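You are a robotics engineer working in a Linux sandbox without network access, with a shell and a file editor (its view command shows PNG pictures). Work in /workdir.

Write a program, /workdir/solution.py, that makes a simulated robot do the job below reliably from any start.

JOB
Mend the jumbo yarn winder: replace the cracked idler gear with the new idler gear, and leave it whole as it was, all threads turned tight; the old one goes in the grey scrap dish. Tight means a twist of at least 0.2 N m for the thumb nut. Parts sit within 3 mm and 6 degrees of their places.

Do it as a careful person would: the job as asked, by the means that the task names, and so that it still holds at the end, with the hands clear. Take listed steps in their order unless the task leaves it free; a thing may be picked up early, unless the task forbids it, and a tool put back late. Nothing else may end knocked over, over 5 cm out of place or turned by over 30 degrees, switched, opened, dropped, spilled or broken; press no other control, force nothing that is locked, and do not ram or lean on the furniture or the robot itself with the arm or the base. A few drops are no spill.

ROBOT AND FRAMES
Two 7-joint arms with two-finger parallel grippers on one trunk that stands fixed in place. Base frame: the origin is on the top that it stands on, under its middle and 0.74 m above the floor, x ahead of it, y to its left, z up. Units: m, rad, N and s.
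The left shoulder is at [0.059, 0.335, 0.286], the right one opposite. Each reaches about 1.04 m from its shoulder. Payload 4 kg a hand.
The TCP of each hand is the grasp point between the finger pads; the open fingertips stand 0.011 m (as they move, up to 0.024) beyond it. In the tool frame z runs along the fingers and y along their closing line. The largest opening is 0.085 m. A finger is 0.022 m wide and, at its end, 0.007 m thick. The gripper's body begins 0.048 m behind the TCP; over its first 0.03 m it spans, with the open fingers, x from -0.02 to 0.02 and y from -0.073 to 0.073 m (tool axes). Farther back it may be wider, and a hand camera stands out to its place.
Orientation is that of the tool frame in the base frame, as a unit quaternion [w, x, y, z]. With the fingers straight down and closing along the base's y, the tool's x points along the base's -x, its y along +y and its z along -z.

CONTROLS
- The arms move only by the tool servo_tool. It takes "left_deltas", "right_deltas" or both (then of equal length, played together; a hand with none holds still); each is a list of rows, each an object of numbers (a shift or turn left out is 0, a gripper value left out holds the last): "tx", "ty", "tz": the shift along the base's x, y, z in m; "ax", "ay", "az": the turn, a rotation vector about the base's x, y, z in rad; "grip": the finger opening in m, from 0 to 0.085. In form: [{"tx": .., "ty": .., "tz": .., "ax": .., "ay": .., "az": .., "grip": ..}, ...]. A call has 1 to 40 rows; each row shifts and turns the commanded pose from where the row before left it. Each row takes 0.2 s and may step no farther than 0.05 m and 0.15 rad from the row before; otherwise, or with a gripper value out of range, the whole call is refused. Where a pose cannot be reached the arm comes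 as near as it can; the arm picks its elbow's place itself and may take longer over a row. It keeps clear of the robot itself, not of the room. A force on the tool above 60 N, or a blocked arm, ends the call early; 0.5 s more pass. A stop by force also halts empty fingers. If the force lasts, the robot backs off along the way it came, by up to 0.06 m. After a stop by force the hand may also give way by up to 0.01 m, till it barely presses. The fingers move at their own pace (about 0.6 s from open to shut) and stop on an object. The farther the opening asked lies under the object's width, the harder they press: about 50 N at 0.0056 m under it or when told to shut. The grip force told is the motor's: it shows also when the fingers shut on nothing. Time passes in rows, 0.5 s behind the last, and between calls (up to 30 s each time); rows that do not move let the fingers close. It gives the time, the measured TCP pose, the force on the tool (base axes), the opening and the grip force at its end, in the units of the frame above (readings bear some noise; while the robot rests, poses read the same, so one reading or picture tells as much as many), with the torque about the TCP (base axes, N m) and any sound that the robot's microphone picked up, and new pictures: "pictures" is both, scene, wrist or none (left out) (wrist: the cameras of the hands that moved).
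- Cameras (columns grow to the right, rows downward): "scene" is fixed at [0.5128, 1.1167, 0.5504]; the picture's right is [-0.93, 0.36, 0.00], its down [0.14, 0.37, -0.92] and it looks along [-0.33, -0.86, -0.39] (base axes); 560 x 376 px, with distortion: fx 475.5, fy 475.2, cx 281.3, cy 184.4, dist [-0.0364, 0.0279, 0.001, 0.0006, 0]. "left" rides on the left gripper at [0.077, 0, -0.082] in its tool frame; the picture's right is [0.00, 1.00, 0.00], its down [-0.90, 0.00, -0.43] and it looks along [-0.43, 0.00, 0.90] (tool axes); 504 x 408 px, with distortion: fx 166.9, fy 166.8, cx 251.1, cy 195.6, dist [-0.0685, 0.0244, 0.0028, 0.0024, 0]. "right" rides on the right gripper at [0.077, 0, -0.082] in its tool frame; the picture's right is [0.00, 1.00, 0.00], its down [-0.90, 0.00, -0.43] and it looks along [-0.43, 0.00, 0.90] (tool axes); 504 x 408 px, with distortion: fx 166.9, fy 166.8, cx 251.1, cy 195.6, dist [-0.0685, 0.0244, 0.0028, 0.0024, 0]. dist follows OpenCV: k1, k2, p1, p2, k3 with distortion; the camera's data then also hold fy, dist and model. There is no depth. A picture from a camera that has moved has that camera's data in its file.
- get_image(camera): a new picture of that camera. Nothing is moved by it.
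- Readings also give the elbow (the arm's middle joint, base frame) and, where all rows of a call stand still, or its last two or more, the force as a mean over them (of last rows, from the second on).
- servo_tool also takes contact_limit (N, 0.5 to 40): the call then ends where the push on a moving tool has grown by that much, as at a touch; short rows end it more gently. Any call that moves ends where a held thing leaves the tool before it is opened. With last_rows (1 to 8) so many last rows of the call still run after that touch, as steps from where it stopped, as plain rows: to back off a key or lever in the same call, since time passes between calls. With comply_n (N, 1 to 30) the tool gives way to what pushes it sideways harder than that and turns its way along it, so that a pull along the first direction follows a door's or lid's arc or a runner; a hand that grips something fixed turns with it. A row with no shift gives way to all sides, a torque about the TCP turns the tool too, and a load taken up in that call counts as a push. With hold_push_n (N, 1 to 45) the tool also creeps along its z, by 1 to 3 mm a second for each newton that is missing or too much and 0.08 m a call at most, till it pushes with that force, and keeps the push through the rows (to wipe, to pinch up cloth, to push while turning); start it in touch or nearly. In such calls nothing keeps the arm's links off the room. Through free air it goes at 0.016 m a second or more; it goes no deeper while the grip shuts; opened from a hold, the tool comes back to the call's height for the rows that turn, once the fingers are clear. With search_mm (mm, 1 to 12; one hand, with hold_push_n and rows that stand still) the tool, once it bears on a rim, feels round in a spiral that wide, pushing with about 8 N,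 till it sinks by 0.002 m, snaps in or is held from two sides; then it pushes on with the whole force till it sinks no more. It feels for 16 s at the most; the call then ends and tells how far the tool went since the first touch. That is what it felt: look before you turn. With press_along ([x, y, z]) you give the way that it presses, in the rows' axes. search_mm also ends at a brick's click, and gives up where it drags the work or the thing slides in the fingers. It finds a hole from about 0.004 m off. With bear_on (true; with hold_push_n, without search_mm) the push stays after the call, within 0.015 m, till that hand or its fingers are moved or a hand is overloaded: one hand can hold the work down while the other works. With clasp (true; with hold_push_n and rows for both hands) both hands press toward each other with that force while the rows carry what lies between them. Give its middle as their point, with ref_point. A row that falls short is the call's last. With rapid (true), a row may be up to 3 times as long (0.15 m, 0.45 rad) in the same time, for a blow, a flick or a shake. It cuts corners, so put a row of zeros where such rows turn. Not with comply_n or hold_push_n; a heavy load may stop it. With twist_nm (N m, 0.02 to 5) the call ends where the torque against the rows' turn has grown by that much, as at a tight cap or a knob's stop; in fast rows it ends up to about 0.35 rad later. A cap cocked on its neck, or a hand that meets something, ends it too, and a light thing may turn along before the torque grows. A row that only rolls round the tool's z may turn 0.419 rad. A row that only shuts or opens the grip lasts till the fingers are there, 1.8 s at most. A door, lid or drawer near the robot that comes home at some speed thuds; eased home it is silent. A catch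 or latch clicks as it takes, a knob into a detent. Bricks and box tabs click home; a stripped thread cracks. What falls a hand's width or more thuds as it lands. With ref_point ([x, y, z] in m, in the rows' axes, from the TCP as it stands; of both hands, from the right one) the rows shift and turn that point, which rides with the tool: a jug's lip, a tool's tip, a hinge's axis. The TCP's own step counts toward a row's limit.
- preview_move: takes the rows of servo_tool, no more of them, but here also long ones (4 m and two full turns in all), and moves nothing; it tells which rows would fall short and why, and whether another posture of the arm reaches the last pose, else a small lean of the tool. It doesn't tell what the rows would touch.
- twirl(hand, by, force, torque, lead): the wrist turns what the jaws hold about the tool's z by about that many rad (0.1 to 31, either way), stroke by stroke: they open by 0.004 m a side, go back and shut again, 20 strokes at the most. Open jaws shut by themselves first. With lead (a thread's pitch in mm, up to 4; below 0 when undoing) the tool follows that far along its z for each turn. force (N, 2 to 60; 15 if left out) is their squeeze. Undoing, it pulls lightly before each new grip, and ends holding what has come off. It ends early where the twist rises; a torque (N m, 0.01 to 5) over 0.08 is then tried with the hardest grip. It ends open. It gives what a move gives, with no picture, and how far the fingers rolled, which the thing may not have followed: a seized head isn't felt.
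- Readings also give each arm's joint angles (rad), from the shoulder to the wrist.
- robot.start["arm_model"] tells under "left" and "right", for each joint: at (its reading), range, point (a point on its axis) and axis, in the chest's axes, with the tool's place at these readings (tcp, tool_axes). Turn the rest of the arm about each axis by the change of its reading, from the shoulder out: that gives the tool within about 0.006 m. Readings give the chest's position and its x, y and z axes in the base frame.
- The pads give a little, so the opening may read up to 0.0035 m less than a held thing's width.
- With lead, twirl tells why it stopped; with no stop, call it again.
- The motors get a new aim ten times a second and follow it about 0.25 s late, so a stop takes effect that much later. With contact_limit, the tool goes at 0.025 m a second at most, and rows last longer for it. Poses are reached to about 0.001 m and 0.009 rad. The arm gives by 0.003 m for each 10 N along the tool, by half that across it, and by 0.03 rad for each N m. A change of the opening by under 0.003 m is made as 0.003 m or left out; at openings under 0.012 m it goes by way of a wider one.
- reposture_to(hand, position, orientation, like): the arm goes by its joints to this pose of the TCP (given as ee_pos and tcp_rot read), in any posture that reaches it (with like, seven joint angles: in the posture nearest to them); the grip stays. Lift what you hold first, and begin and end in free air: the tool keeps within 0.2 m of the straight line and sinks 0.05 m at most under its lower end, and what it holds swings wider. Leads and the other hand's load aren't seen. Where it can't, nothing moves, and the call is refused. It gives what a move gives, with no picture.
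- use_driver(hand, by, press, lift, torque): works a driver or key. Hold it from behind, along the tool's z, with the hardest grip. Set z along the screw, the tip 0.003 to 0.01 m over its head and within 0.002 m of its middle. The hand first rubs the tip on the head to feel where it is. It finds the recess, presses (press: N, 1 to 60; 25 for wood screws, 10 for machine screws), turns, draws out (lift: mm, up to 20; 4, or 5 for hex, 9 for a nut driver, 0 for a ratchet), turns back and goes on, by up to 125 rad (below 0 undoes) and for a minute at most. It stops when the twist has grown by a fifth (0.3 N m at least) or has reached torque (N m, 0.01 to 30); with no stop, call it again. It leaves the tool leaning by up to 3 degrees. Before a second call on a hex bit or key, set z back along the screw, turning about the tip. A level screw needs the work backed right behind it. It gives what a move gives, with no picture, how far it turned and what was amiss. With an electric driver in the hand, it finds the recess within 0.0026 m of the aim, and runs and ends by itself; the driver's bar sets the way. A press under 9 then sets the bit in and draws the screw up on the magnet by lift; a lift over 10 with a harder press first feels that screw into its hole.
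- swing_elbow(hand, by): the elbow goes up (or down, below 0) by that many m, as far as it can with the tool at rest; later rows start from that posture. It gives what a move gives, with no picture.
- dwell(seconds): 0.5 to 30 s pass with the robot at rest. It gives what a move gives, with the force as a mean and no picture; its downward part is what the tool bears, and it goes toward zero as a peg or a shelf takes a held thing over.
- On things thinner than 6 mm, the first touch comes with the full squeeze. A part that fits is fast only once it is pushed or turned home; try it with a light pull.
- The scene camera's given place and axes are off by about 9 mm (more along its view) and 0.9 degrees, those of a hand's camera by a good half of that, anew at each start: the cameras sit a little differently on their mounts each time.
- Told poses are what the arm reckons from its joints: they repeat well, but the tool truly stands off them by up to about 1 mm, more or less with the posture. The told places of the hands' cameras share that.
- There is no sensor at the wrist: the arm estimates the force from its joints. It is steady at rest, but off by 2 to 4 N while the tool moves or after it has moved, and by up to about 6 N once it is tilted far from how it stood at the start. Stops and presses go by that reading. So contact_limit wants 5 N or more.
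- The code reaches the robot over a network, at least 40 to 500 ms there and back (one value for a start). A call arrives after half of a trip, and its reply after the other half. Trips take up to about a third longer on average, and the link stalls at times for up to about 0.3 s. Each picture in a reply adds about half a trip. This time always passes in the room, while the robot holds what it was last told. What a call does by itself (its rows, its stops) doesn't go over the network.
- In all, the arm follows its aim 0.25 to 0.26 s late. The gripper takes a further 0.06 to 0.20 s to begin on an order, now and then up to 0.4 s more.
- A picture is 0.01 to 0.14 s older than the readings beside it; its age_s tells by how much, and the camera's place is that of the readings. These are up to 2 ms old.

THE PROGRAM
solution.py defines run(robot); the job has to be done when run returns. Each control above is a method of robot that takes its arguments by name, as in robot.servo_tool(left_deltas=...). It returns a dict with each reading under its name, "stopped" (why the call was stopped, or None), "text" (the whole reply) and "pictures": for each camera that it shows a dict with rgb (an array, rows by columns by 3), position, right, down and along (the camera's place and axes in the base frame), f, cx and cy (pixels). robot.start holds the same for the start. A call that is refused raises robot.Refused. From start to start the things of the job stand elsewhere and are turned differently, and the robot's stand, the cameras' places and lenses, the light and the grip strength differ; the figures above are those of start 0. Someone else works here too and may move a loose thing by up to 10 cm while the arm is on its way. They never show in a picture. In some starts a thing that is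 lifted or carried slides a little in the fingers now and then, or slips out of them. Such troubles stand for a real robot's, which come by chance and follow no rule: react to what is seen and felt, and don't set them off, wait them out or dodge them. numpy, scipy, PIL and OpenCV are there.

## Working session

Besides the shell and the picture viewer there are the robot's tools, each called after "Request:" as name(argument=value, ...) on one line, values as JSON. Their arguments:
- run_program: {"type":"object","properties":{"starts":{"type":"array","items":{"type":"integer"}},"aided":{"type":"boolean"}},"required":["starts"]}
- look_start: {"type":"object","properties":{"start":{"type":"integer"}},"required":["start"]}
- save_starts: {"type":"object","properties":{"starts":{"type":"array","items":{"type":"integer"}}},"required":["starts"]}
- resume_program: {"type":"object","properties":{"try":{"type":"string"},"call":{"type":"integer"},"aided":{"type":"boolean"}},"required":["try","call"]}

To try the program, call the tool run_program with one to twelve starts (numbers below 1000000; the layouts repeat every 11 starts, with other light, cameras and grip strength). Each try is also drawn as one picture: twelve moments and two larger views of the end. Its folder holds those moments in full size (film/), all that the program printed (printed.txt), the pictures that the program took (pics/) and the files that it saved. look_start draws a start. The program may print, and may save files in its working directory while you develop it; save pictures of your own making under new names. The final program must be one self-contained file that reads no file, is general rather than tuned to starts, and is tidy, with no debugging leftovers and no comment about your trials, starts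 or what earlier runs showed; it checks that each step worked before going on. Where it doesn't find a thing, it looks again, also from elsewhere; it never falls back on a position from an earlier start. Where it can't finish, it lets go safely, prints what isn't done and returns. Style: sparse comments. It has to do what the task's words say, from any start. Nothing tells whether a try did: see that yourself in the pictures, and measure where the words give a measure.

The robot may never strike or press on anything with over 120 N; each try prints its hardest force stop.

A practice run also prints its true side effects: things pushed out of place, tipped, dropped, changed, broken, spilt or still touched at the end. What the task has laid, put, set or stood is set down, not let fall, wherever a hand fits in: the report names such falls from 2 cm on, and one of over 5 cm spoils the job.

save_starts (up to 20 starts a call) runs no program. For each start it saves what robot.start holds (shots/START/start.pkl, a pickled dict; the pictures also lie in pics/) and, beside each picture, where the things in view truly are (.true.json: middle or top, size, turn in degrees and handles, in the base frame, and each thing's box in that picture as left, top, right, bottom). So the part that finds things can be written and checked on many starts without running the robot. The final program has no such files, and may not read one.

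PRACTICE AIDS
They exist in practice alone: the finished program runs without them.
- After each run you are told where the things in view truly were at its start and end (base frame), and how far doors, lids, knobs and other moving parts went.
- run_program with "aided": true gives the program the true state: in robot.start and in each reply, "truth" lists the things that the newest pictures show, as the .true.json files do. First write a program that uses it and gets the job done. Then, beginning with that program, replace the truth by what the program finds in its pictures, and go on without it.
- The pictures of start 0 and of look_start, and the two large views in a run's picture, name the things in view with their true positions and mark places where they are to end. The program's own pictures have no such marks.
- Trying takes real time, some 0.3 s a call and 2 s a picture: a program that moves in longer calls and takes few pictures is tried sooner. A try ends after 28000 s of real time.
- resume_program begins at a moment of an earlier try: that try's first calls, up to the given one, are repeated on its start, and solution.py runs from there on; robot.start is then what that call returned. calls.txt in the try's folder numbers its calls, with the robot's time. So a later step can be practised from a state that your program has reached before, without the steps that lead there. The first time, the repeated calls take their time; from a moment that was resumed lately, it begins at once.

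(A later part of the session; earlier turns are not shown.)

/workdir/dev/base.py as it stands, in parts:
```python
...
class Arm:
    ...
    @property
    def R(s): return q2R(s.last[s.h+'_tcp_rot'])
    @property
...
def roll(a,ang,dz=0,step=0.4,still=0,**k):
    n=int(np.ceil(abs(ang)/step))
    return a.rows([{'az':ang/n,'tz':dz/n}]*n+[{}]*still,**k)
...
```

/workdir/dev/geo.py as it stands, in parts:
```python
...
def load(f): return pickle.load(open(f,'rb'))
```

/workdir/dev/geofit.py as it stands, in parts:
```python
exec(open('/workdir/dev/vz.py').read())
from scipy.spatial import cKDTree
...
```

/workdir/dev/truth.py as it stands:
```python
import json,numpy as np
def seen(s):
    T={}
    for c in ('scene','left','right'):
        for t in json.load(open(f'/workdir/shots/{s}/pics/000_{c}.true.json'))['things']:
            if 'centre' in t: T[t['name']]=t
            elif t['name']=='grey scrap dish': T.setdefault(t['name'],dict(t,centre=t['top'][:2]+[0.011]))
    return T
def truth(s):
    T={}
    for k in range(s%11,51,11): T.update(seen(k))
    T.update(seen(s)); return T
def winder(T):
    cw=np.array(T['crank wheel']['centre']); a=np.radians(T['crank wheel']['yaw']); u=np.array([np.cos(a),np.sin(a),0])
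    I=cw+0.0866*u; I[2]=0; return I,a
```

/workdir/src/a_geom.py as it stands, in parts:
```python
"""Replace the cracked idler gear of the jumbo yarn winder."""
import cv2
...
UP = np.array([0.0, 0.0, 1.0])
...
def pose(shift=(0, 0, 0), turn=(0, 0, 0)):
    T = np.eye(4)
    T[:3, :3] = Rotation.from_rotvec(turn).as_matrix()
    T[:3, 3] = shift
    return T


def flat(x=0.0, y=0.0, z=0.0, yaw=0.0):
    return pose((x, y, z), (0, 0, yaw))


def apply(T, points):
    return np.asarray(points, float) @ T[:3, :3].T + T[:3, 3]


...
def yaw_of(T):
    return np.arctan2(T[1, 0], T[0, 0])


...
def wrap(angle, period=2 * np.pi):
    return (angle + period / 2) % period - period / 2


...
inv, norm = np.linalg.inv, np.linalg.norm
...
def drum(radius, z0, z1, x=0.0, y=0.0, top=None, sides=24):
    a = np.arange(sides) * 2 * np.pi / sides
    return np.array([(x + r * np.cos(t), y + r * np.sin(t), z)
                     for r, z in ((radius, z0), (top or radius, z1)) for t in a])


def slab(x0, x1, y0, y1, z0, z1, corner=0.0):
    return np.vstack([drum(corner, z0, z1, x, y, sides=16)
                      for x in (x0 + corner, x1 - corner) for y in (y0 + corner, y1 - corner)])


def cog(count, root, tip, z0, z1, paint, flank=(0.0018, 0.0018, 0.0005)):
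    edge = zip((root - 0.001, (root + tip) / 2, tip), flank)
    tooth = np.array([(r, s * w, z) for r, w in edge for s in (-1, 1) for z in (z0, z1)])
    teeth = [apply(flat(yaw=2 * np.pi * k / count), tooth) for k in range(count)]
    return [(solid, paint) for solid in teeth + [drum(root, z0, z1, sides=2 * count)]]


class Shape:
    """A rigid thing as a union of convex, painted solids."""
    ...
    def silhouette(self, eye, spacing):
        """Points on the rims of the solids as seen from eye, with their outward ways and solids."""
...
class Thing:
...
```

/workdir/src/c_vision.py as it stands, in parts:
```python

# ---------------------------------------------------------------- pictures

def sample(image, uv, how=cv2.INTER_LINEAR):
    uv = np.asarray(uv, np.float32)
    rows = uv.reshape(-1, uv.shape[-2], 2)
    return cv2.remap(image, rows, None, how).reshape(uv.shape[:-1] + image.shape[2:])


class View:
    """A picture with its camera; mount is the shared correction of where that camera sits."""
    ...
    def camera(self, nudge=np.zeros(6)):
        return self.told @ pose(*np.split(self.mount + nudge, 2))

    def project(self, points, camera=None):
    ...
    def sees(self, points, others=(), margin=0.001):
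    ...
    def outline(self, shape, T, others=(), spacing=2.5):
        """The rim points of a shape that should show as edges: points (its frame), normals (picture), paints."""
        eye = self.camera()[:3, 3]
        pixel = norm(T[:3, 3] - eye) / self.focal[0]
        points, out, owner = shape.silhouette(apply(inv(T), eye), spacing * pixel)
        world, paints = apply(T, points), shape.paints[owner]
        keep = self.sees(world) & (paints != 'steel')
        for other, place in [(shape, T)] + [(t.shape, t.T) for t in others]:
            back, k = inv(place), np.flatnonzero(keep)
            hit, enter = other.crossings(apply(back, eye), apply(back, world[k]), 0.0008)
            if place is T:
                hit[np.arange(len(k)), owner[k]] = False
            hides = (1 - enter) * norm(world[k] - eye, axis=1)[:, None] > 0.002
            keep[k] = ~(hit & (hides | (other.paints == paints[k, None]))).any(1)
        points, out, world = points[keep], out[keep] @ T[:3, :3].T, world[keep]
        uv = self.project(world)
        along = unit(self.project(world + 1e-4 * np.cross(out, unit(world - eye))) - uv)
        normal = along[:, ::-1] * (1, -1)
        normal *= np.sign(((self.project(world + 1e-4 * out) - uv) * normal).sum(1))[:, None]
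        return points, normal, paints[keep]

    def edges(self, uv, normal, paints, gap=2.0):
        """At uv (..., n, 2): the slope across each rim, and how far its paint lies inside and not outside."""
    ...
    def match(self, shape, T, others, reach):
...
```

View /tmp/m.png

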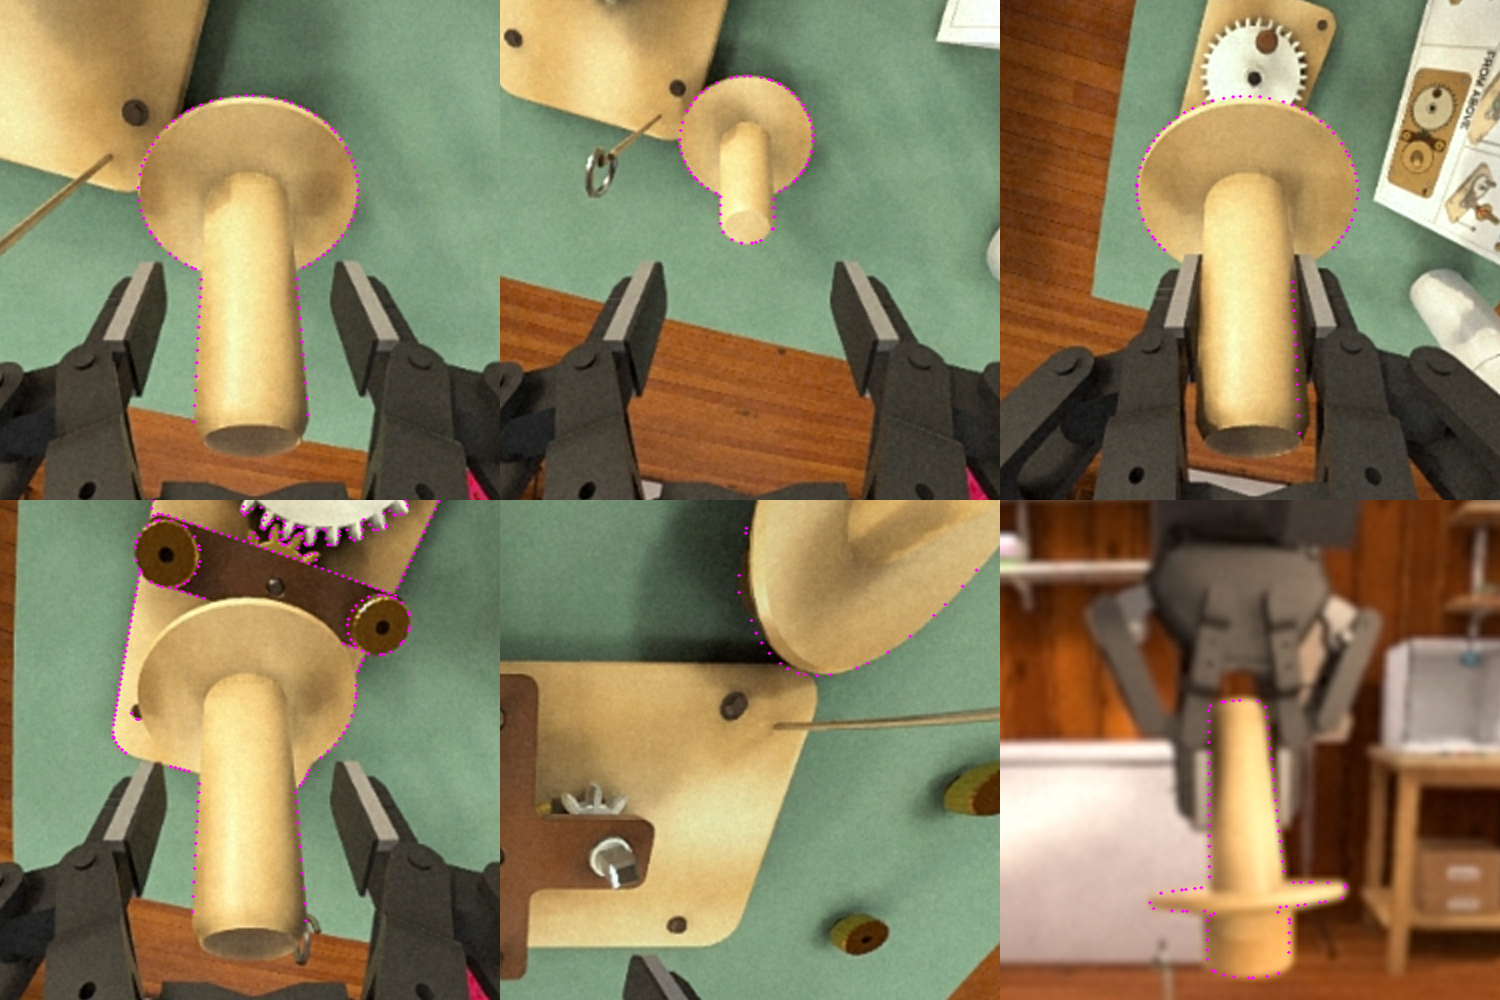

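```bash
cd /workdir; cat > src/b_models.py <<'E'


# ---------------------------------------------------------------- the winder, about its idler pin, x toward the spindle

# Mean and spread of log(red / green), log(blue / green) and log(green), with the table as the reference.
PAINTS = {name: np.float32(tone) for name, tone in {
    'table': ((-0.12, -0.28, 4.9), (0.05, 0.055, 0.6)),
    'green': ((-0.65, -0.55, 4.6), (0.22, 0.2, 0.6)),
    'white': ((0.03, -0.12, 5.4), (0.04, 0.08, 0.3)),
    'grey': ((0.07, -0.06, 4.8), (0.045, 0.05, 0.4)),
    'wood': ((0.24, -0.5, 5.15), (0.08, 0.15, 0.35)),
    'brown': ((0.45, -0.35, 4.25), (0.14, 0.12, 0.4)),
    'brass': ((0.35, -1.1, 4.3), (0.18, 0.35, 0.5)),
    'yellow': ((0.15, -1.1, 5.0), (0.08, 0.3, 0.4)),
    'dark': ((0.1, -0.12, 3.9), (0.1, 0.12, 0.45)),
}.items()}
MOUNT_SLACK = np.array([0.004] * 3 + [0.008] * 3)

STUDS = (-0.05, 0.05)
BASE = [(slab(-0.1823, 0.1486, -0.075, 0.075, 0, 0.018, 0.02), 'wood')]
FRAME = Shape(BASE + [(drum(0.0055, 0.018, 0.0205, x, y, sides=12), 'dark')
                      for x in (-0.166, 0.1087) for y in (-0.058, 0.058)]
              + [(drum(0.009, 0.018, 0.05, 0, y), 'wood') for y in STUDS]
              + [(drum(0.003, 0.05, 0.068, 0, y, sides=8), 'plain') for y in STUDS]
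              + [(drum(0.0105, 0.018, 0.0205), 'dark'), (drum(0.004, 0.02, 0.059, sides=8), 'plain'),
                 (drum(0.004, 0.018, 0.155, 0.13, 0.05, top=0.008, sides=8), 'plain')])
CRANK = Shape(cog(30, 0.0545, 0.063, 0.021, 0.035, 'white')
              + [(drum(0.0075, 0.044, 0.059), 'dark'), (drum(0.011, 0.035, 0.087, -0.042, sides=8), 'plain')])
SPINDLE = Shape(cog(10, 0.015, 0.0232, 0.021, 0.035, 'white')
                + [(drum(0.01, 0.035, 0.063, top=0.008), 'plain'),
                   (slab(-0.005, 0.005, -0.005, 0.005, 0.063, 0.079), 'plain')])
OLD_GEAR, NEW_GEAR = (Shape(cog(13, 0.0206, 0.0291, 0, 0.014, paint) + [(drum(0.012, 0.01, 0.028), paint)])
                      for paint in ('yellow', 'green'))
BRIDGE = Shape([(slab(-0.015, 0.015, -0.0643, 0.0643, 0, 0.01, 0.006), 'brown'),
                (slab(0, 0.0637, -0.015, 0.015, 0, 0.01, 0.006), 'brown')])
NUT = Shape([(drum(0.0134, 0.007, 0.016), 'brass'), (drum(0.008, 0, 0.007), 'brass')])
CONE = pose((0.0005, 0, 0.032), (0, 0.2, 0))
HEAD = Shape([(drum(0.02, 0, 0.03), 'wood'), (apply(CONE, drum(0.0466, 0, 0.0045, sides=40)), 'wood'),
              (apply(CONE, drum(0.0181, 0.0045, 0.0906, top=0.0132)), 'wood')])
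DISH = Shape([(slab(-0.055, 0.055, -0.055, 0.055, 0, 0.022, 0.012), 'grey')])

CRANK_SEAT, SPINDLE_SEAT = flat(-0.0866), flat(0.0466, yaw=np.pi / 10)
GEAR_SEAT, BRIDGE_SEAT, HEAD_SEAT = flat(z=0.021), flat(z=0.05), SPINDLE_SEAT @ flat(z=0.063)
NUT_SEATS = [flat(0, y, 0.06) for y in STUDS]


def joined(*placed):
    return Shape([(apply(T, points), paint) for shape, T in placed for points, paint in shape.solids])


SKETCH = joined((Shape(BASE), flat()), (Shape([(drum(0.059, 0.021, 0.035), 'white')]), CRANK_SEAT),
                (BRIDGE, BRIDGE_SEAT), (HEAD, HEAD_SEAT))


def fingertip(opening):
    return np.interp(opening, (0.018, 0.04, 0.06, 0.085), (0.0244, 0.0226, 0.0191, 0.0109))


def gripper(opening):
    tip, y = fingertip(opening), opening / 2
    finger = np.vstack([slab(-0.0115, 0.0115, y, y + 0.008, tip - 0.001, tip),
                        slab(-0.0115, 0.0115, y, y + 0.015, tip - 0.038, tip - 0.018)])
    link = np.vstack([slab(-0.015, 0.015, y, y + 0.022, tip - 0.05, tip - 0.036),
                      slab(-0.021, 0.021, 0.012, 0.073, -0.09, -0.055)])
    body = np.vstack([slab(-0.02, 0.02, -0.04, 0.04, -0.06, -0.048), drum(0.04, -0.12, -0.08, sides=12)])
    return Shape([(points * (1, side, 1), 'dark') for points in (finger, link) for side in (1, -1)] + [(body, 'dark')])
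E
sed -i "s/flank=(0.0018, 0.0018, 0.0005)/flank=(0.0021, 0.0019, 0.0008)/" src/a_geom.py
sed -i "s/paints != 'steel'/paints != 'plain'/" src/c_vision.py
cat >> src/c_vision.py <<'E'


def cells(x0, x1, y0, y1, pitch):
    return np.stack(np.meshgrid(np.arange(x0, x1, pitch), np.arange(y0, y1, pitch), [0.0], indexing='ij'), -1)[:, :, 0]


def painted(views, paint, points, others=()):
    """Per view and point: how much the picture shows that paint there, or nan where it doesn't show the point."""
    line = points.reshape(-1, 3)
    maps = [np.where(view.sees(line, others).reshape(points.shape[:2]),
                     sample(view.paint[paint], view.project(points)), np.nan) for view in views]
    return np.array(maps)


def patches(views, paint, radius, height, centre, span, others=(), count=4):
    """The places where most of a patch of that paint and size is seen."""
    pitch = max(radius / 5, 0.004)
    grid = cells(centre[0] - span, centre[0] + span, centre[1] - span, centre[1] + span, pitch)
    maps = painted(views, paint, grid + height * UP, others)
    mean = np.nansum(maps, 0) / (np.isfinite(maps).sum(0) + 0.5)
    worth = cv2.GaussianBlur(mean, (0, 0), 0.6 * radius / pitch) - cv2.GaussianBlur(mean, (0, 0), 1.5 * radius / pitch)
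    peaks = (worth >= cv2.dilate(worth, np.ones((7, 7)))) & (worth > 0.02)
    return grid[peaks][np.argsort(-worth[peaks])[:count]]


def search(shape, views, guesses, others=(), span=0.012, gap=2.0):
    """The best of the guessed poses, each shifted about on the table, and how well its rims match."""
    shifts = cells(-span, span * 1.01, -span, span * 1.01, span / 4).reshape(-1, 1, 3)
    best = 0.0, None
    for T in guesses:
        total, count = np.zeros(len(shifts)), 10.0
        for view in views:
            points, normal, paints = view.outline(shape, T, others, spacing=1.5 * gap)
            if len(points) > 4:
                slope, step = view.edges(view.project(apply(T, points) + shifts), normal, paints, gap)
                total += (0.7 * step + 0.3 * slope / (slope + 0.04)).sum(1)
                count += len(points)
        if total.max() / count > best[0]:
            best = total.max() / count, pose(shifts[total.argmax(), 0]) @ T
    return best


def turns(spot, period, step, rest=np.eye(4)):
    return [flat(*spot, yaw) @ rest for yaw in np.arange(0, period - 1e-6, step)]
E
cat > dev/vz.py <<'E'
import pickle,sys,time,glob,os
sys.path.insert(0,'/workdir/dev')
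for f in sorted(glob.glob('/workdir/src/[a-z]_*.py')): exec(compile(open(f).read(),f,'exec'))
def toolT(p,q): return pose(p,Rotation.from_quat(np.roll(q,-1)).as_rotvec())
def startviews(s):
    d=pickle.load(open(f'/workdir/shots/{s}/start.pkl','rb')); V={}
    for c,p in d['pictures'].items():
        V[c]=View(p,np.zeros(6),[] if c=='scene' else [Thing('g',gripper(.085),toolT(d[c+'_ee_pos'],d[c+'_tcp_rot']))]); V[c].rgb=p['rgb']
    return d,V
def loadv(f,mount):
    d=pickle.load(open('/workdir/runs/'+f+'.pkl','rb')); T=np.eye(4); T[:3,:3]=d['R']; T[:3,3]=d['p']
    v=View(d['pic'],mount,[Thing('g',gripper(d['w']),T)]); v.rgb=d['pic']['rgb']; v.tool=T; v.name=f; v.truth=d['truth']; return v
def overlay(v,things,others=(),sc=3,crop=None,hand=False,around=None,label=None):
    im=cv2.resize(v.rgb[:,:,::-1],None,fx=sc,fy=sc,interpolation=cv2.INTER_CUBIC)
    def dot(uv,c):
        for p in uv:
            if np.abs(p).max()<2000: cv2.circle(im,tuple(np.round(((p+.5)*sc-.5)*16).astype(int).tolist()),14,c,-1,cv2.LINE_AA,4)
    for t in things:
        P,n,_=v.outline(t.shape,t.T,[o for o in list(things)+list(others) if o is not t])
        if len(P): dot(v.project(apply(t.T,P)),(255,0,255))
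    for b in v.blockers if hand else []:
        P,_,_=b.shape.silhouette(apply(inv(b.T),v.camera()[:3,3]),.002); dot(v.project(apply(b.T,P)),(255,255,0))
    if around:
        c=v.project(apply(things[0].T,things[0].shape.corners.mean(0))); c=np.clip(c,around,v.size-around).astype(int); crop=(c[0]-around,c[1]-around,c[0]+around,c[1]+around)
    if crop: im=im[int(crop[1]*sc):int(crop[3]*sc),int(crop[0]*sc):int(crop[2]*sc)].copy()
    if label: cv2.putText(im,label,(3,13),0,.45,(0,255,255),1)
    return im
def grid(ims,cols,out='/tmp/m.png'):
    h=max(i.shape[0] for i in ims); w=max(i.shape[1] for i in ims)
    ims=[cv2.copyMakeBorder(i,0,h-i.shape[0],0,w-i.shape[1],0) for i in ims]
    while len(ims)%cols: ims.append(ims[0]*0)
    cv2.imwrite(out,np.vstack([np.hstack(ims[i:i+cols]) for i in range(0,len(ims),cols)]))
E
cat > /tmp/t4.py <<'E'
exec(open('/workdir/dev/vz.py').read())
from truth import truth,winder
for s in range(int(sys.argv[1]),51,2):
    d,V=startviews(s); T=truth(s); I,a=winder(T); t=time.time(); views=list(V.values())
    sp=patches(views,'white',.055,.035,(.3,0),.9,count=5)
    res=[search(SKETCH,views,turns(p,2*np.pi,np.pi/18,inv(CRANK_SEAT)),gap=4,span=.016) for p in sp]
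    o=np.argsort([-r[0] for r in res]); sc,W=res[o[0]]
    line='%2d rank %d %.2f next %.2f err %s %.1f t %.1f'%(s,o[0],sc,res[o[1]][0],((W[:3,3]-I)[:2]*1e3).round(),np.degrees(wrap(yaw_of(W)-a)),time.time()-t)
    w=Thing('w',SKETCH,W)
    hv=[V['left'],V['right']]
    for nm,shape,paint,r,z,per,st in (('idler gear',NEW_GEAR,'green',.025,.014,.48,.12),('grey scrap dish',DISH,'grey',.055,.015,np.pi/2,.13)):
        sp=patches(hv,paint,r,z,W[:3,3],.55,[w])
        res=[search(shape,hv,turns(p,per,st),[w]) for p in sp]+[(0,None)]; o=np.argsort([-r[0] for r in res]); sc,P=res[o[0]]
        line+=' | %d %.2f %.2f %s'%(o[0],sc,res[o[1]][0],((P[:3,3]-T[nm]['centre'])[:2]*1e3).round())
    print(line,'%.1f'%(time.time()-t),flush=True)
E
export OMP_NUM_THREADS=1 OPENBLAS_NUM_THREADS=1; (python3 /tmp/t4.py 0 > /tmp/o0 2>&1 & python3 /tmp/t4.py 1 > /tmp/o1 2>&1; wait); sort -n /tmp/o0 /tmp/o1
```

```text
                                            ~^^^
    line+=' | %d %.2f %.2f %s'%(o[0],sc,res[o[1]][0],((P[:3,3]-T[nm]['centre'])[:2]*1e3).round())
  File "/tmp/t4.py", line 14, in <module>
 0 rank 0 0.62 next 0.23 err [ 0. -1.] 0.0 t 0.6 | 0 0.40 0.00 [-6.  3.] | 0 0.55 0.10 [-6. -1.] 0.9
IndexError: index 1 is out of bounds for axis 0 with size 1
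Traceback (most recent call last):
10 rank 0 0.62 next 0.25 err [ 0. -3.] 0.0 t 0.7 | 0 0.33 0.00 [0. 9.] | 0 0.50 0.14 [-6. -3.] 1.0
11 rank 0 0.58 next 0.25 err [4. 3.] 0.0 t 0.6 | 0 0.35 0.00 [ 7. -1.] | 0 0.44 0.15 [-1.  3.] 0.9
12 rank 0 0.43 next 0.23 err [-5. -4.] -5.0 t 0.7 | 0 0.52 0.00 [-2. -3.] | 0 0.50 0.17 [-4. -0.] 0.9
13 rank 0 0.57 next 0.26 err [0. 7.] 0.0 t 0.7 | 0 0.40 0.00 [ 9. -7.] | 0 0.42 0.20 [ 1. -4.] 1.0
14 rank 3 0.44 next 0.20 err [1. 9.] 0.0 t 0.6 | 0 0.37 0.13 [-4. -9.] | 0 0.47 0.18 [-1.  4.] 0.9
15 rank 0 0.60 next 0.24 err [4. 3.] 0.0 t 0.6 | 0 0.50 0.00 [-3. -0.] | 0 0.51 0.25 [-3. -1.] 0.8
16 rank 0 0.62 next 0.19 err [-4.  5.] 0.0 t 0.8 | 0 0.48 0.00 [-1. -1.] | 0 0.55 0.15 [ 5. -1.] 1.0
17 rank 0 0.42 next 0.22 err [-3. -8.] 0.0 t 0.6 | 0 0.49 0.00 [-5. -3.] | 0 0.50 0.24 [-2. -1.] 0.8
18 rank 0 0.65 next 0.23 err [ 4. -7.] 0.0 t 0.6 | 0 0.46 0.12 [-1.  1.] | 0 0.56 0.18 [ 5. -2.] 0.9
19 rank 0 0.50 next 0.21 err [1. 3.] 0.0 t 0.7 | 0 0.41 0.00 [ 2. -1.] | 0 0.62 0.19 [ 1. -0.] 0.9
20 rank 0 0.43 next 0.22 err [  0. -12.] 0.0 t 0.6 | 0 0.44 0.00 [-8. -9.] | 0 0.51 0.19 [-8. -6.] 0.8
21 rank 0 0.67 next 0.19 err [-3.  1.] 0.0 t 0.6 | 0 0.42 0.14 [-4. -1.] | 0 0.48 0.19 [-2. -2.] 0.9
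22 rank 0 0.60 next 0.22 err [0. 3.] 0.0 t 0.6 | 0 0.40 0.00 [-8. 12.] | 0 0.46 0.23 [-3. -6.] 0.8
23 rank 4 0.41 next 0.21 err [-4. -4.] 5.0 t 0.5 | 0 0.46 0.00 [-5. -1.] | 0 0.47 0.19 [-4. -7.] 0.7
25 rank 0 0.57 next 0.22 err [-4. -2.] 0.0 t 0.6 | 0 0.42 0.00 [-12.  -1.] | 0 0.51 0.17 [-9. -0.] 0.9
27 rank 0 0.48 next 0.29 err [ 1. -4.] 0.0 t 0.7 | 0 0.35 0.14 [-4. -8.] | 0 0.50 0.20 [ 2. -1.] 1.0
29 rank 0 0.51 next 0.19 err [4. 0.] 0.0 t 0.7 | 0 0.43 0.14 [13. -0.] | 0 0.45 0.21 [-1. -6.] 0.9
31 rank 0 0.39 next 0.23 err [11. 11.] 0.0 t 0.6 | 0 0.34 0.00 [14.  4.] | 0 0.43 0.15 [-6. -9.] 0.9
33 rank 0 0.48 next 0.25 err [ 5. -1.] 0.0 t 0.6 | 0 0.44 0.00 [ 5. -5.] | 0 0.48 0.20 [-1.  2.] 0.8
35 rank 1 0.41 next 0.26 err [11. -1.] 0.0 t 0.5 | 0 0.45 0.00 [-3. -1.] | 0 0.51 0.13 [-2. -3.] 0.7
37 rank 0 0.27 next 0.22 err [11. -8.] 0.0 t 0.6 | 0 0.40 0.00 [  2. -12.] | 0 0.46 0.25 [ 2. -7.] 0.9
39 rank 0 0.61 next 0.27 err [-7.  7.] 0.0 t 0.5 | 0 0.49 0.00 [-1.  2.] | 0 0.61 0.28 [-3.  3.] 0.7
41 rank 0 0.59 next 0.24 err [-7. -4.] 0.0 t 0.5 | 0 0.45 0.00 [-8. -0.] | 0 0.57 0.21 [-10.  -1.] 0.7
43 rank 0 0.63 next 0.19 err [-3.  4.] 0.0 t 0.7 | 0 0.36 0.09 [-9.  8.] | 0 0.49 0.20 [-5. -2.] 1.0
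45 rank 1 0.43 next 0.22 err [3. 2.] 5.0 t 0.6 | 0 0.44 0.00 [-3. -8.] | 0 0.40 0.17 [-3.  0.] 0.8
47 rank 0 0.57 next 0.21 err [-4. -3.] 0.0 t 0.7 | 0 0.39 0.13 [-4.  8.] | 0 0.59 0.14 [-1.  5.] 1.0
49 rank 1 0.58 next 0.21 err [-4.  5.] 0.0 t 0.6 | 0 0.45 0.13 [-11.  -1.] | 0 0.54 0.17 [-9. -6.] 0.8
```

```bash
cd /workdir; for r in 011 012 013; do echo == $r; sed -n '/^def run/,$p' runs/${r}_start5/solution.py; cut -c1-230 runs/${r}_start5/printed.txt | grep -v '^    T ' | head -32; done; python3 - <<'E'
import pickle,numpy as np
d=pickle.load(open('/workdir/shots/1/start.pkl','rb'))
for h in ('left','right'):
    m=d['arm_model'][h]; print(h,m['range'],m['point'],m['axis'][6],m['tool_axes'],d[h+'_joint angles'])
E
```

```text
== 011
def run(robot):
    a=Arm(robot,'left')
    N=np.array([0.52,0.1865,0])
    nut=lambda: near(a,'thumb nut',N)
    a.go(N+[0,0,0.092],Rz(-1.7)@DOWN); sh(a)
    a.grip(0.0); sh(a,'grip'); nut()
    for i in range(8):
        roll(a,0.05,twist_nm=0.6,step=0.025,still=2); sh(a,'r'); nut()
        if a.last['stopped']: break
    for i in range(8):
        a.rows([{'tz':0.001},{},{}]); sh(a,'up')
        if a.F[2]<-15: break
    nut()
    a.go(N+[0,0,0.092]); sh(a); nut()
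 t=391.2 [520.3 187.   91.9] e [ 0.    -0.003 -1.702] F [ 0.8  0.5 -0.5] T [-0.19  0.06  0.17] w 0.0396 gf 0.0 q7 -1.4 
grip t=392.5 [520.1 187.3  91.9] e [ 0.    -0.003 -1.702] F [0.7 0.6 0. ] T [-0.18  0.07  0.16] w 0.0269 gf 50.8 q7 -1.4 
r t=394.8 [520.1 187.1  91.9] e [-1.00e-03 -1.00e-03 -1.66e+00] F [ 1.4  0.2 -1.1] T [-0.14  0.14 -0.11] w 0.0269 gf 50.9 q7 -1.44 
r t=396.8 [520.1 187.   91.8] e [ 1.00e-03 -1.00e-03 -1.61e+00] F [ 1.6  1.3 -1.3] T [-0.25  0.19 -0.04] w 0.0272 gf 50.5 q7 -1.48 
r t=398.7 [519.9 187.4  91.8] e [-0.    -0.003 -1.555] F [ 0.9 -1.2 -1. ] T [0.15 0.24 0.01] w 0.0272 gf 50.7 q7 -1.52 
r t=400.6 [520.  186.8  91.9] e [-0.    -0.003 -1.501] F [ 0.9 -2.2 -0.5] T [0.36 0.1  0.09] w 0.0269 gf 50.7 q7 -1.57 
r t=402.6 [520.  186.6  91.9] e [-0.    -0.003 -1.455] F [ 1.4 -0.8 -1.1] T [0.16 0.19 0.09] w 0.0269 gf 51.0 q7 -1.6 
r t=404.5 [520.  186.6  92. ] e [ 1.000e-03 -2.000e-03 -1.408e+00] F [ 0.6 -0.3 -1.4] T [ 0.13  0.07 -0.04] w 0.0269 gf 50.6 q7 -1.64 
r t=406.4 [520.  186.3  92. ] e [-0.    -0.003 -1.36 ] F [ 0.4 -0.1 -1.1] T [ 0.04  0.05 -0.31] w 0.0269 gf 50.7 q7 -1.68 
r t=408.3 [520.2 186.   91.9] e [-0.    -0.003 -1.313] F [ 1.  -0.7 -0.5] T [ 0.07  0.16 -0.36] w 0.0269 gf 51.0 q7 -1.72 
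up t=410.0 [520.2 186.   91.9] e [-0.    -0.003 -1.313] F [ 4.  -2.2 -0.6] T [ 0.02  0.21 -0.29] w 0.0269 gf 50.9 q7 -1.72 
up t=411.4 [519.6 187.1  93.6] e [-2.000e-03 -1.000e-03 -1.297e+00] F [ 2.5 -1.6 -2.3] T [0.22 0.36 0.17] w 0.0269 gf 50.3 q7 -1.73 
up t=412.8 [520.2 186.8  95.3] e [-0.    -0.003 -1.299] F [ 2.3 -1.9 -2.2] T [0.25 0.33 0.18] w 0.0269 gf 50.9 q7 -1.73 
up t=414.1 [519.8 186.9  95.9] e [-0.    -0.003 -1.299] F [ 2.  -1.8 -1.9] T [0.19 0.29 0.19] w 0.0269 gf 50.3 q7 -1.74 
up t=415.4 [520.  186.7  96.7] e [-0.    -0.003 -1.299] F [ 1.3 -1.8 -1.2] T [0.18 0.19 0.17] w 0.0269 gf 50.5 q7 -1.74 
up t=416.8 [520.  186.5  97.5] e [-0.    -0.003 -1.299] F [ 1.1 -1.8 -0.5] T [0.2  0.18 0.15] w 0.0269 gf 50.7 q7 -1.74 
up t=418.2 [519.8 186.8  99. ] e [-0.    -0.003 -1.299] F [ 0.6 -0.9 -1.4] T [0.09 0.1  0.19] w 0.0269 gf 50.6 q7 -1.74 
up t=419.5 [519.8 186.5  99.7] e [-0.    -0.003 -1.299] F [ 0.1 -1.3 -1. ] T [0.13 0.02 0.17] w 0.0269 gf 50.7 q7 -1.74 
 t=420.9 [519.8 187.1  92. ] e [-0.    -0.003 -1.299] F [ 1.9 -3.3 -3.3] T [0.46 0.37 0.16] w 0.0269 gf 51.2 q7 -1.73 
== 012
def run(robot):
    a=Arm(robot,'left')
    N=np.array([0.52,0.1865,0])
    nut=lambda: near(a,'thumb nut',N)
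    a.grip(0.036)
    z=0.0905
    for k in range(6):
        a.go(N+[0,0,z],Rz(-0.72)@DOWN); a.grip(0.0); sh(a,'grip')
        roll(a,-5.0,-0.0008,still=2); z-=0.0008; sh(a,'in'); nut()
        a.grip(0.036); roll(a,5.0)
    a.go(N+[0,0,z],Rz(-0.72)@DOWN); a.grip(0.0); sh(a,'grip')
    for i in range(24):
        roll(a,-0.1,step=0.05,still=2); sh(a,'r'); nut()
        if abs(a.T[2])>0.9: break
grip t=400.9 [520.  186.4  90.6] e [-0.005  0.002 -0.719] F [-1.5 -2.7 -1.5] T [0.06 0.17 0.05] w 0.0269 gf 50.4 q7 -1.81 
in t=405.8 [519.7 186.6  89.2] e [0.002 0.001 0.559] F [-2.6 -3.5  0. ] T [0.19 0.01 0.11] w 0.0269 gf 50.9 q7 1.45 
grip t=414.4 [519.8 186.9  89.6] e [ 0.001  0.003 -0.728] F [-2.2 -4.3 -0.5] T [ 0.52  0.08 -0.02] w 0.0269 gf 50.2 q7 -1.98 
in t=419.4 [519.6 186.5  88.3] e [-0.001  0.002  0.553] F [-2.5 -3.4 -0.4] T [0.08 0.26 0.2 ] w 0.0269 gf 51.2 q7 1.44 
grip t=428.0 [519.7 186.9  88.4] e [-0.001  0.004 -0.73 ] F [ 1.3 -2.   1.4] T [0.12 0.36 0.12] w 0.0272 gf 50.8 q7 -1.91 
in t=432.9 [519.5 186.4  87.1] e [-0.004  0.001  0.547] F [ 0.4 -2.2 -1.4] T [-0.06  0.28  0.25] w 0.0269 gf 51.4 q7 1.53 
grip t=441.4 [520.1 186.6  87.7] e [-0.001  0.002 -0.722] F [-0.8 -1.4 -1.4] T [-0.06  0.11  0.19] w 0.0269 gf 50.4 q7 -1.94 
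in t=446.4 [519.6 186.6  86.3] e [-0.004  0.001  0.557] F [-2.4  1.7 -1.6] T [-0.04 -0.11  0.13] w 0.0269 gf 50.4 q7 1.54 
grip t=454.6 [520.1 186.4  87. ] e [-0.007  0.008 -0.724] F [1.3 1.2 0.5] T [-0.16 -0.07  0.15] w 0.0269 gf 50.7 q7 -1.88 
in t=459.6 [519.6 186.6  85.7] e [-0.003  0.005  0.563] F [ 1.7 -1.2 -0.6] T [0.16 0.32 0.09] w 0.0264 gf 50.8 q7 1.44 
grip t=467.7 [519.1 187.4  85.5] e [-0.006  0.004 -0.73 ] F [-0.5 -2.7 -1.7] T [0.1  0.13 0.12] w 0.0269 gf 51.0 q7 -1.96 
in t=472.8 [519.7 186.7  84.4] e [-0.002  0.001  0.559] F [ 0.7 -4.4 -0.3] T [0.1  0.17 0.25] w 0.0272 gf 51.1 q7 1.54 
grip t=481.2 [519.4 187.   85.7] e [-0.009  0.001 -0.726] F [-1.6 -2.2 -1.6] T [0.   0.17 0.01] w 0.0269 gf 50.9 q7 -1.92 
r t=482.8 [519.3 187.2  85.6] e [-0.006  0.004 -0.819] F [ 0.1 -2.8 -0.3] T [ 0.44 -0.18  0.24] w 0.0264 gf 50.7 q7 -1.84 
r t=484.7 [519.4 187.2  85.6] e [-0.003  0.005 -0.911] F [ 1.  -1.7 -0.6] T [ 0.29 -0.15  0.4 ] w 0.0269 gf 50.8 q7 -1.76 
r t=486.6 [519.3 187.6  85.3] e [-1.000e-03  6.000e-03 -1.012e+00] F [1.2 0.6 0.4] T [-0.15  0.27  0.23] w 0.0272 gf 50.7 q7 -1.68 
r t=488.6 [520.  186.6  85.2] e [-1.000e-03  6.000e-03 -1.116e+00] F [ 0.8 -1.6 -1. ] T [-0.05  0.33  0.21] w 0.0269 gf 50.9 q7 -1.59 
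r t=490.5 [519.6 187.1  85. ] e [-0.005  0.007 -1.218] F [ 0.8 -1.5  0.7] T [ 0.19 -0.02  0.28] w 0.0269 gf 50.6 q7 -1.5 
r t=492.4 [519.8 186.9  85. ] e [-0.003  0.008 -1.315] F [-0.6 -1.3  1.5] T [0.07 0.03 0.41] w 0.0269 gf 51.2 q7 -1.41 
r t=494.4 [519.8 187.2  84.9] e [-0.007  0.005 -1.415] F [-0.3 -0.6  0. ] T [ 0.14 -0.39  0.3 ] w 0.0269 gf 50.8 q7 -1.32 
r t=497.1 [519.9 187.3  84.9] e [-0.004  0.007 -1.518] F [0.8 3.  0.6] T [-0.06  0.05  0.04] w 0.0269 gf 50.9 q7 -1.24 
r t=499.0 [519.9 186.7  85.1] e [-0.003  0.003 -1.616] F [ 0.7  0.2 -1.8] T [-0.14  0.19  0.14] w 0.0269 gf 50.8 q7 -1.16 
r t=500.9 [520.  186.9  85.3] e [-0.003  0.003 -1.717] F [-0.3 -0.6 -0.9] T [-0.08  0.04  0.45] w 0.0269 gf 50.8 q7 -1.06 
r t=502.9 [520.  187.1  85.4] e [-0.003  0.002 -1.815] F [ 2.5 -2.  -2.2] T [0.23 0.47 0.38] w 0.0269 gf 50.8 q7 -0.98 
r t=504.8 [520.1 187.1  85.5] e [-0.003  0.002 -1.915] F [ 3.3  1.4 -1. ] T [-0.17  0.18  0.31] w 0.0272 gf 50.2 q7 -0.9 
r t=506.7 [519.9 186.7  85.6] e [-2.000e-03  4.000e-03 -2.014e+00] F [ 1.6  0.4 -1.7] T [-0.11  0.28  0.14] w 0.0269 gf 50.3 q7 -0.81 
r t=508.6 [520.4 187.2  85.9] e [-0.003  0.004 -2.115] F [ 1.1  0.6 -1.1] T [-0.05  0.02  0.23] w 0.0269 gf 50.6 q7 -0.73 
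r t=510.6 [519.7 186.5  85.9] e [-0.003  0.004 -2.215] F [ 0.8 -1.8 -2.4] T [0.15 0.17 0.2 ] w 0.0269 gf 50.9 q7 -0.65 
r t=512.5 [519.9 186.8  85.9] e [-0.003  0.003 -2.318] F [ 0.3 -1.4 -0.5] T [0.16 0.05 0.15] w 0.0272 gf 50.6 q7 -0.56 
r t=514.4 [519.9 186.8  86.1] e [-1.00e-03  3.00e-03 -2.42e+00] F [ 1.2 -1.4 -2. ] T [0.1  0.21 0.07] w 0.0269 gf 50.7 q7 -0.46 
r t=517.1 [519.9 186.7  86.2] e [-1.000e-03  3.000e-03 -2.513e+00] F [-0.3  0.4  0.1] T [-0.23 -0.19  0.2 ] w 0.0269 gf 50.2 q7 -0.39 
r t=519.1 [520.2 186.9  86.1] e [ 1.000e-03  2.000e-03 -2.613e+00] F [ 0.6 -1.7 -1.8] T [0.1  0.04 0.19] w 0.0269 gf 50.3 q7 -0.3 
== 013
def run(robot):
    a=Arm(robot,'left')
    N=np.array([0.52,0.1865,0])
    nut=lambda: near(a,'thumb nut',N)
    sh(a); nut()
    for tq,f in ((0.05,5),(0.2,15),(0.3,15),(0.5,30),(1.0,60)):
        a.last=robot.twirl(hand='left',by=8 if tq<0.1 else 2,lead=1.0,force=f,torque=tq); sh(a,'twirl %g'%tq); tx(a); nut()
    a.go(N+[0,0,0.086],Rz(-0.72)@DOWN); a.grip(0.0); sh(a,'grip')
    for tq in (0.2,0.3,0.4,0.5,0.6,0.8):
        roll(a,-0.6,step=0.03,twist_nm=tq); sh(a,'tw %g'%tq); tx(a); nut()
        a.grip(0.036); roll(a,0.3); a.grip(0)
 t=466.6 [519.6 187.7  85.5] e [-0.003  0.003 -0.721] F [ 1.5 -1.2 -0.2] T [0.09 0.2  0.12] w 0.0364 gf 0.1 q7 -1.97 
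twirl 0.05 t=489.5 [520. 187.  85.] e [ 1.000e-03 -2.000e-03  2.093e+00] F [-0.7 -0.3  1.2] T [ 0.03 -0.06  0.13] w 0.0393 gf 0.0 q7 0.81 STOP
    TX fingers rolled: 4.485 | strokes: 3 | stopped: the twist at the wrist rose to the torque asked for
twirl 0.2 t=502.1 [520.  187.2  84.9] e [-0.002 -0.004  1.786] F [-0.1 -0.5 -1.4] T [-0.11 -0.19  0.1 ] w 0.0399 gf 0.0 q7 1.05 STOP
    TX fingers rolled: 0.192 | strokes: 2 | stopped: the twist at the wrist rose to the torque asked for
twirl 0.3 t=514.4 [520.  187.2  84.7] e [-0.    -0.006  1.637] F [ 0.5 -0.8 -0.5] T [-0.01  0.06  0.09] w 0.0393 gf 0.0 q7 1.16 STOP
    TX fingers rolled: 0.017 | strokes: 2 | stopped: the twist at the wrist rose to the torque asked for
twirl 0.5 t=531.8 [521.  187.1  84.1] e [ 0.001  0.002 -0.528] F [ 0.9 -1.8  0. ] T [0.11 0.18 0.07] w 0.0396 gf 0.0 q7 2.77 
    TX fingers rolled: 2.007 | strokes: 3
twirl 1 t=556.7 [519.9 186.9  85. ] e [ 0.001 -0.004 -0.407] F [ 0.9  0.2 -1.4] T [-0.12  0.1   0.24] w 0.0405 gf 0.0 q7 2.65 
    TX fingers rolled: 2.007 | strokes: 2
grip t=559.6 [520.2 186.4  85.8] e [ 0.002  0.005 -0.724] F [2.  1.1 1.4] T [-0.19  0.44  0.22] w 0.0272 gf 50.4 q7 2.92 
tw 0.2 t=562.5 [519.8 186.8  85.6] e [ 0.002  0.005 -0.994] F [ 2.3 -0.5 -2.5] T [0.03 0.39 0.1 ] w 0.0269 gf 50.8 q7 3.05 STOP
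    TX left joints allow a turn about the tool's z of: [0.175, -6.283] | stopped in row 11 (left hand): the torque grew by the amount asked; the commanded pose is now the measured one
tw 0.3 t=571.8 [519.8 186.7  85.3] e [-0.     0.004 -0.983] F [ 3.   0.  -0.9] T [ 0.    0.22 -0.03] w 0.0269 gf 50.7 q7 2.79 STOP
    TX left joints allow a turn about the tool's z of: [0.175, -6.283] | stopped in row 11 (left hand): the torque grew by the amount asked; the commanded pose is now the measured one
tw 0.4 t=580.3 [520.1 186.4  85.5] e [ 0.003  0.004 -1.015] F [ 1.2  1.1 -0.7] T [ 0.04 -0.21  0.12] w 0.0269 gf 50.8 q7 2.85 STOP
    TX left joints allow a turn about the tool's z of: [0.175, -6.283] | stopped in row 13 (left hand): the torque grew by the amount asked; the commanded pose is now the measured one
tw 0.5 t=589.3 [519.6 186.2  85.8] e [ 0.011  0.006 -1.277] F [ 4.4 -1.9 -1.2] T [0.08 0.06 0.12] w 0.0269 gf 50.6 q7 3.06 
    TX left joints allow a turn about the tool's z of: [0.0, -6.109]
tw 0.6 t=599.4 [519.4 187.8  85.7] e [ 0.013 -0.    -1.284] F [18.3 -6.8  1.4] T [-0.23  0.    0.2 ] w 0.0269 gf 50.6 q7 3.06 
    TX left joints allow a turn about the tool's z of: [0.0, -6.109]
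tw 0.8 t=609.7 [516.9 195.5  83.7] e [ 0.011  0.008 -1.28 ] F [19.5 -2.   3. ] T [-0.15  0.02  0.36] w 0.0269 gf 50.4 q7 3.06 
    TX left joints allow a turn about the tool's z of: [0.0, -6.109]
left [[-3.05433, 3.05433], [-2.19911, 2.19911], [-3.05433, 3.05433], [0.03491, 2.53073], [-3.05433, 3.05433], [-2.04204, 2.04204], [-3.05433, 3.05433]] [[0.06, 0.33, -0.1283], [0.0636, 0.334, 0.0], [0.1621, 0.2531, 0.1676], [0.2517, 0.163, 0.3353], [0.3867, 0.022, 0.4086], [0.4575, -0.0475, 0.4458], [0.4574, -0.0475, 0.2783]] [0.0003, 0.0009, -1.0] [[-1.0, 0.0001, -0.0003], [0.0001, 1.0, 0.0009], [0.0003, 0.0009, -1.0]] [0.738, 0.649, -0.065, 0.564, 0.042, 1.929, 2.368]
right [[-3.05433, 3.05433], [-2.19911, 2.19911], [-3.05433, 3.05433], [0.03491, 2.53073], [-3.05433, 3.05433], [-2.04204, 2.04204], [-3.05433, 3.05433]] [[0.06, -0.33, -0.1283], [0.0548, -0.3314, 0.0], [0.0339, -0.2768, 0.2022], [0.0225, -0.2153, 0.4032], [0.2004, -0.3081, 0.4601], [0.2891, -0.3578, 0.4896], [0.2892, -0.3576, 0.3221]] [0.0002, -0.0004, 1.0] [[-1.0, -0.0005, 0.0002], [-0.0005, 1.0, 0.0004], [-0.0002, 0.0004, -1.0]] [-1.314, -0.279, -0.764, 1.487, -0.201, 1.854, -2.628]
```

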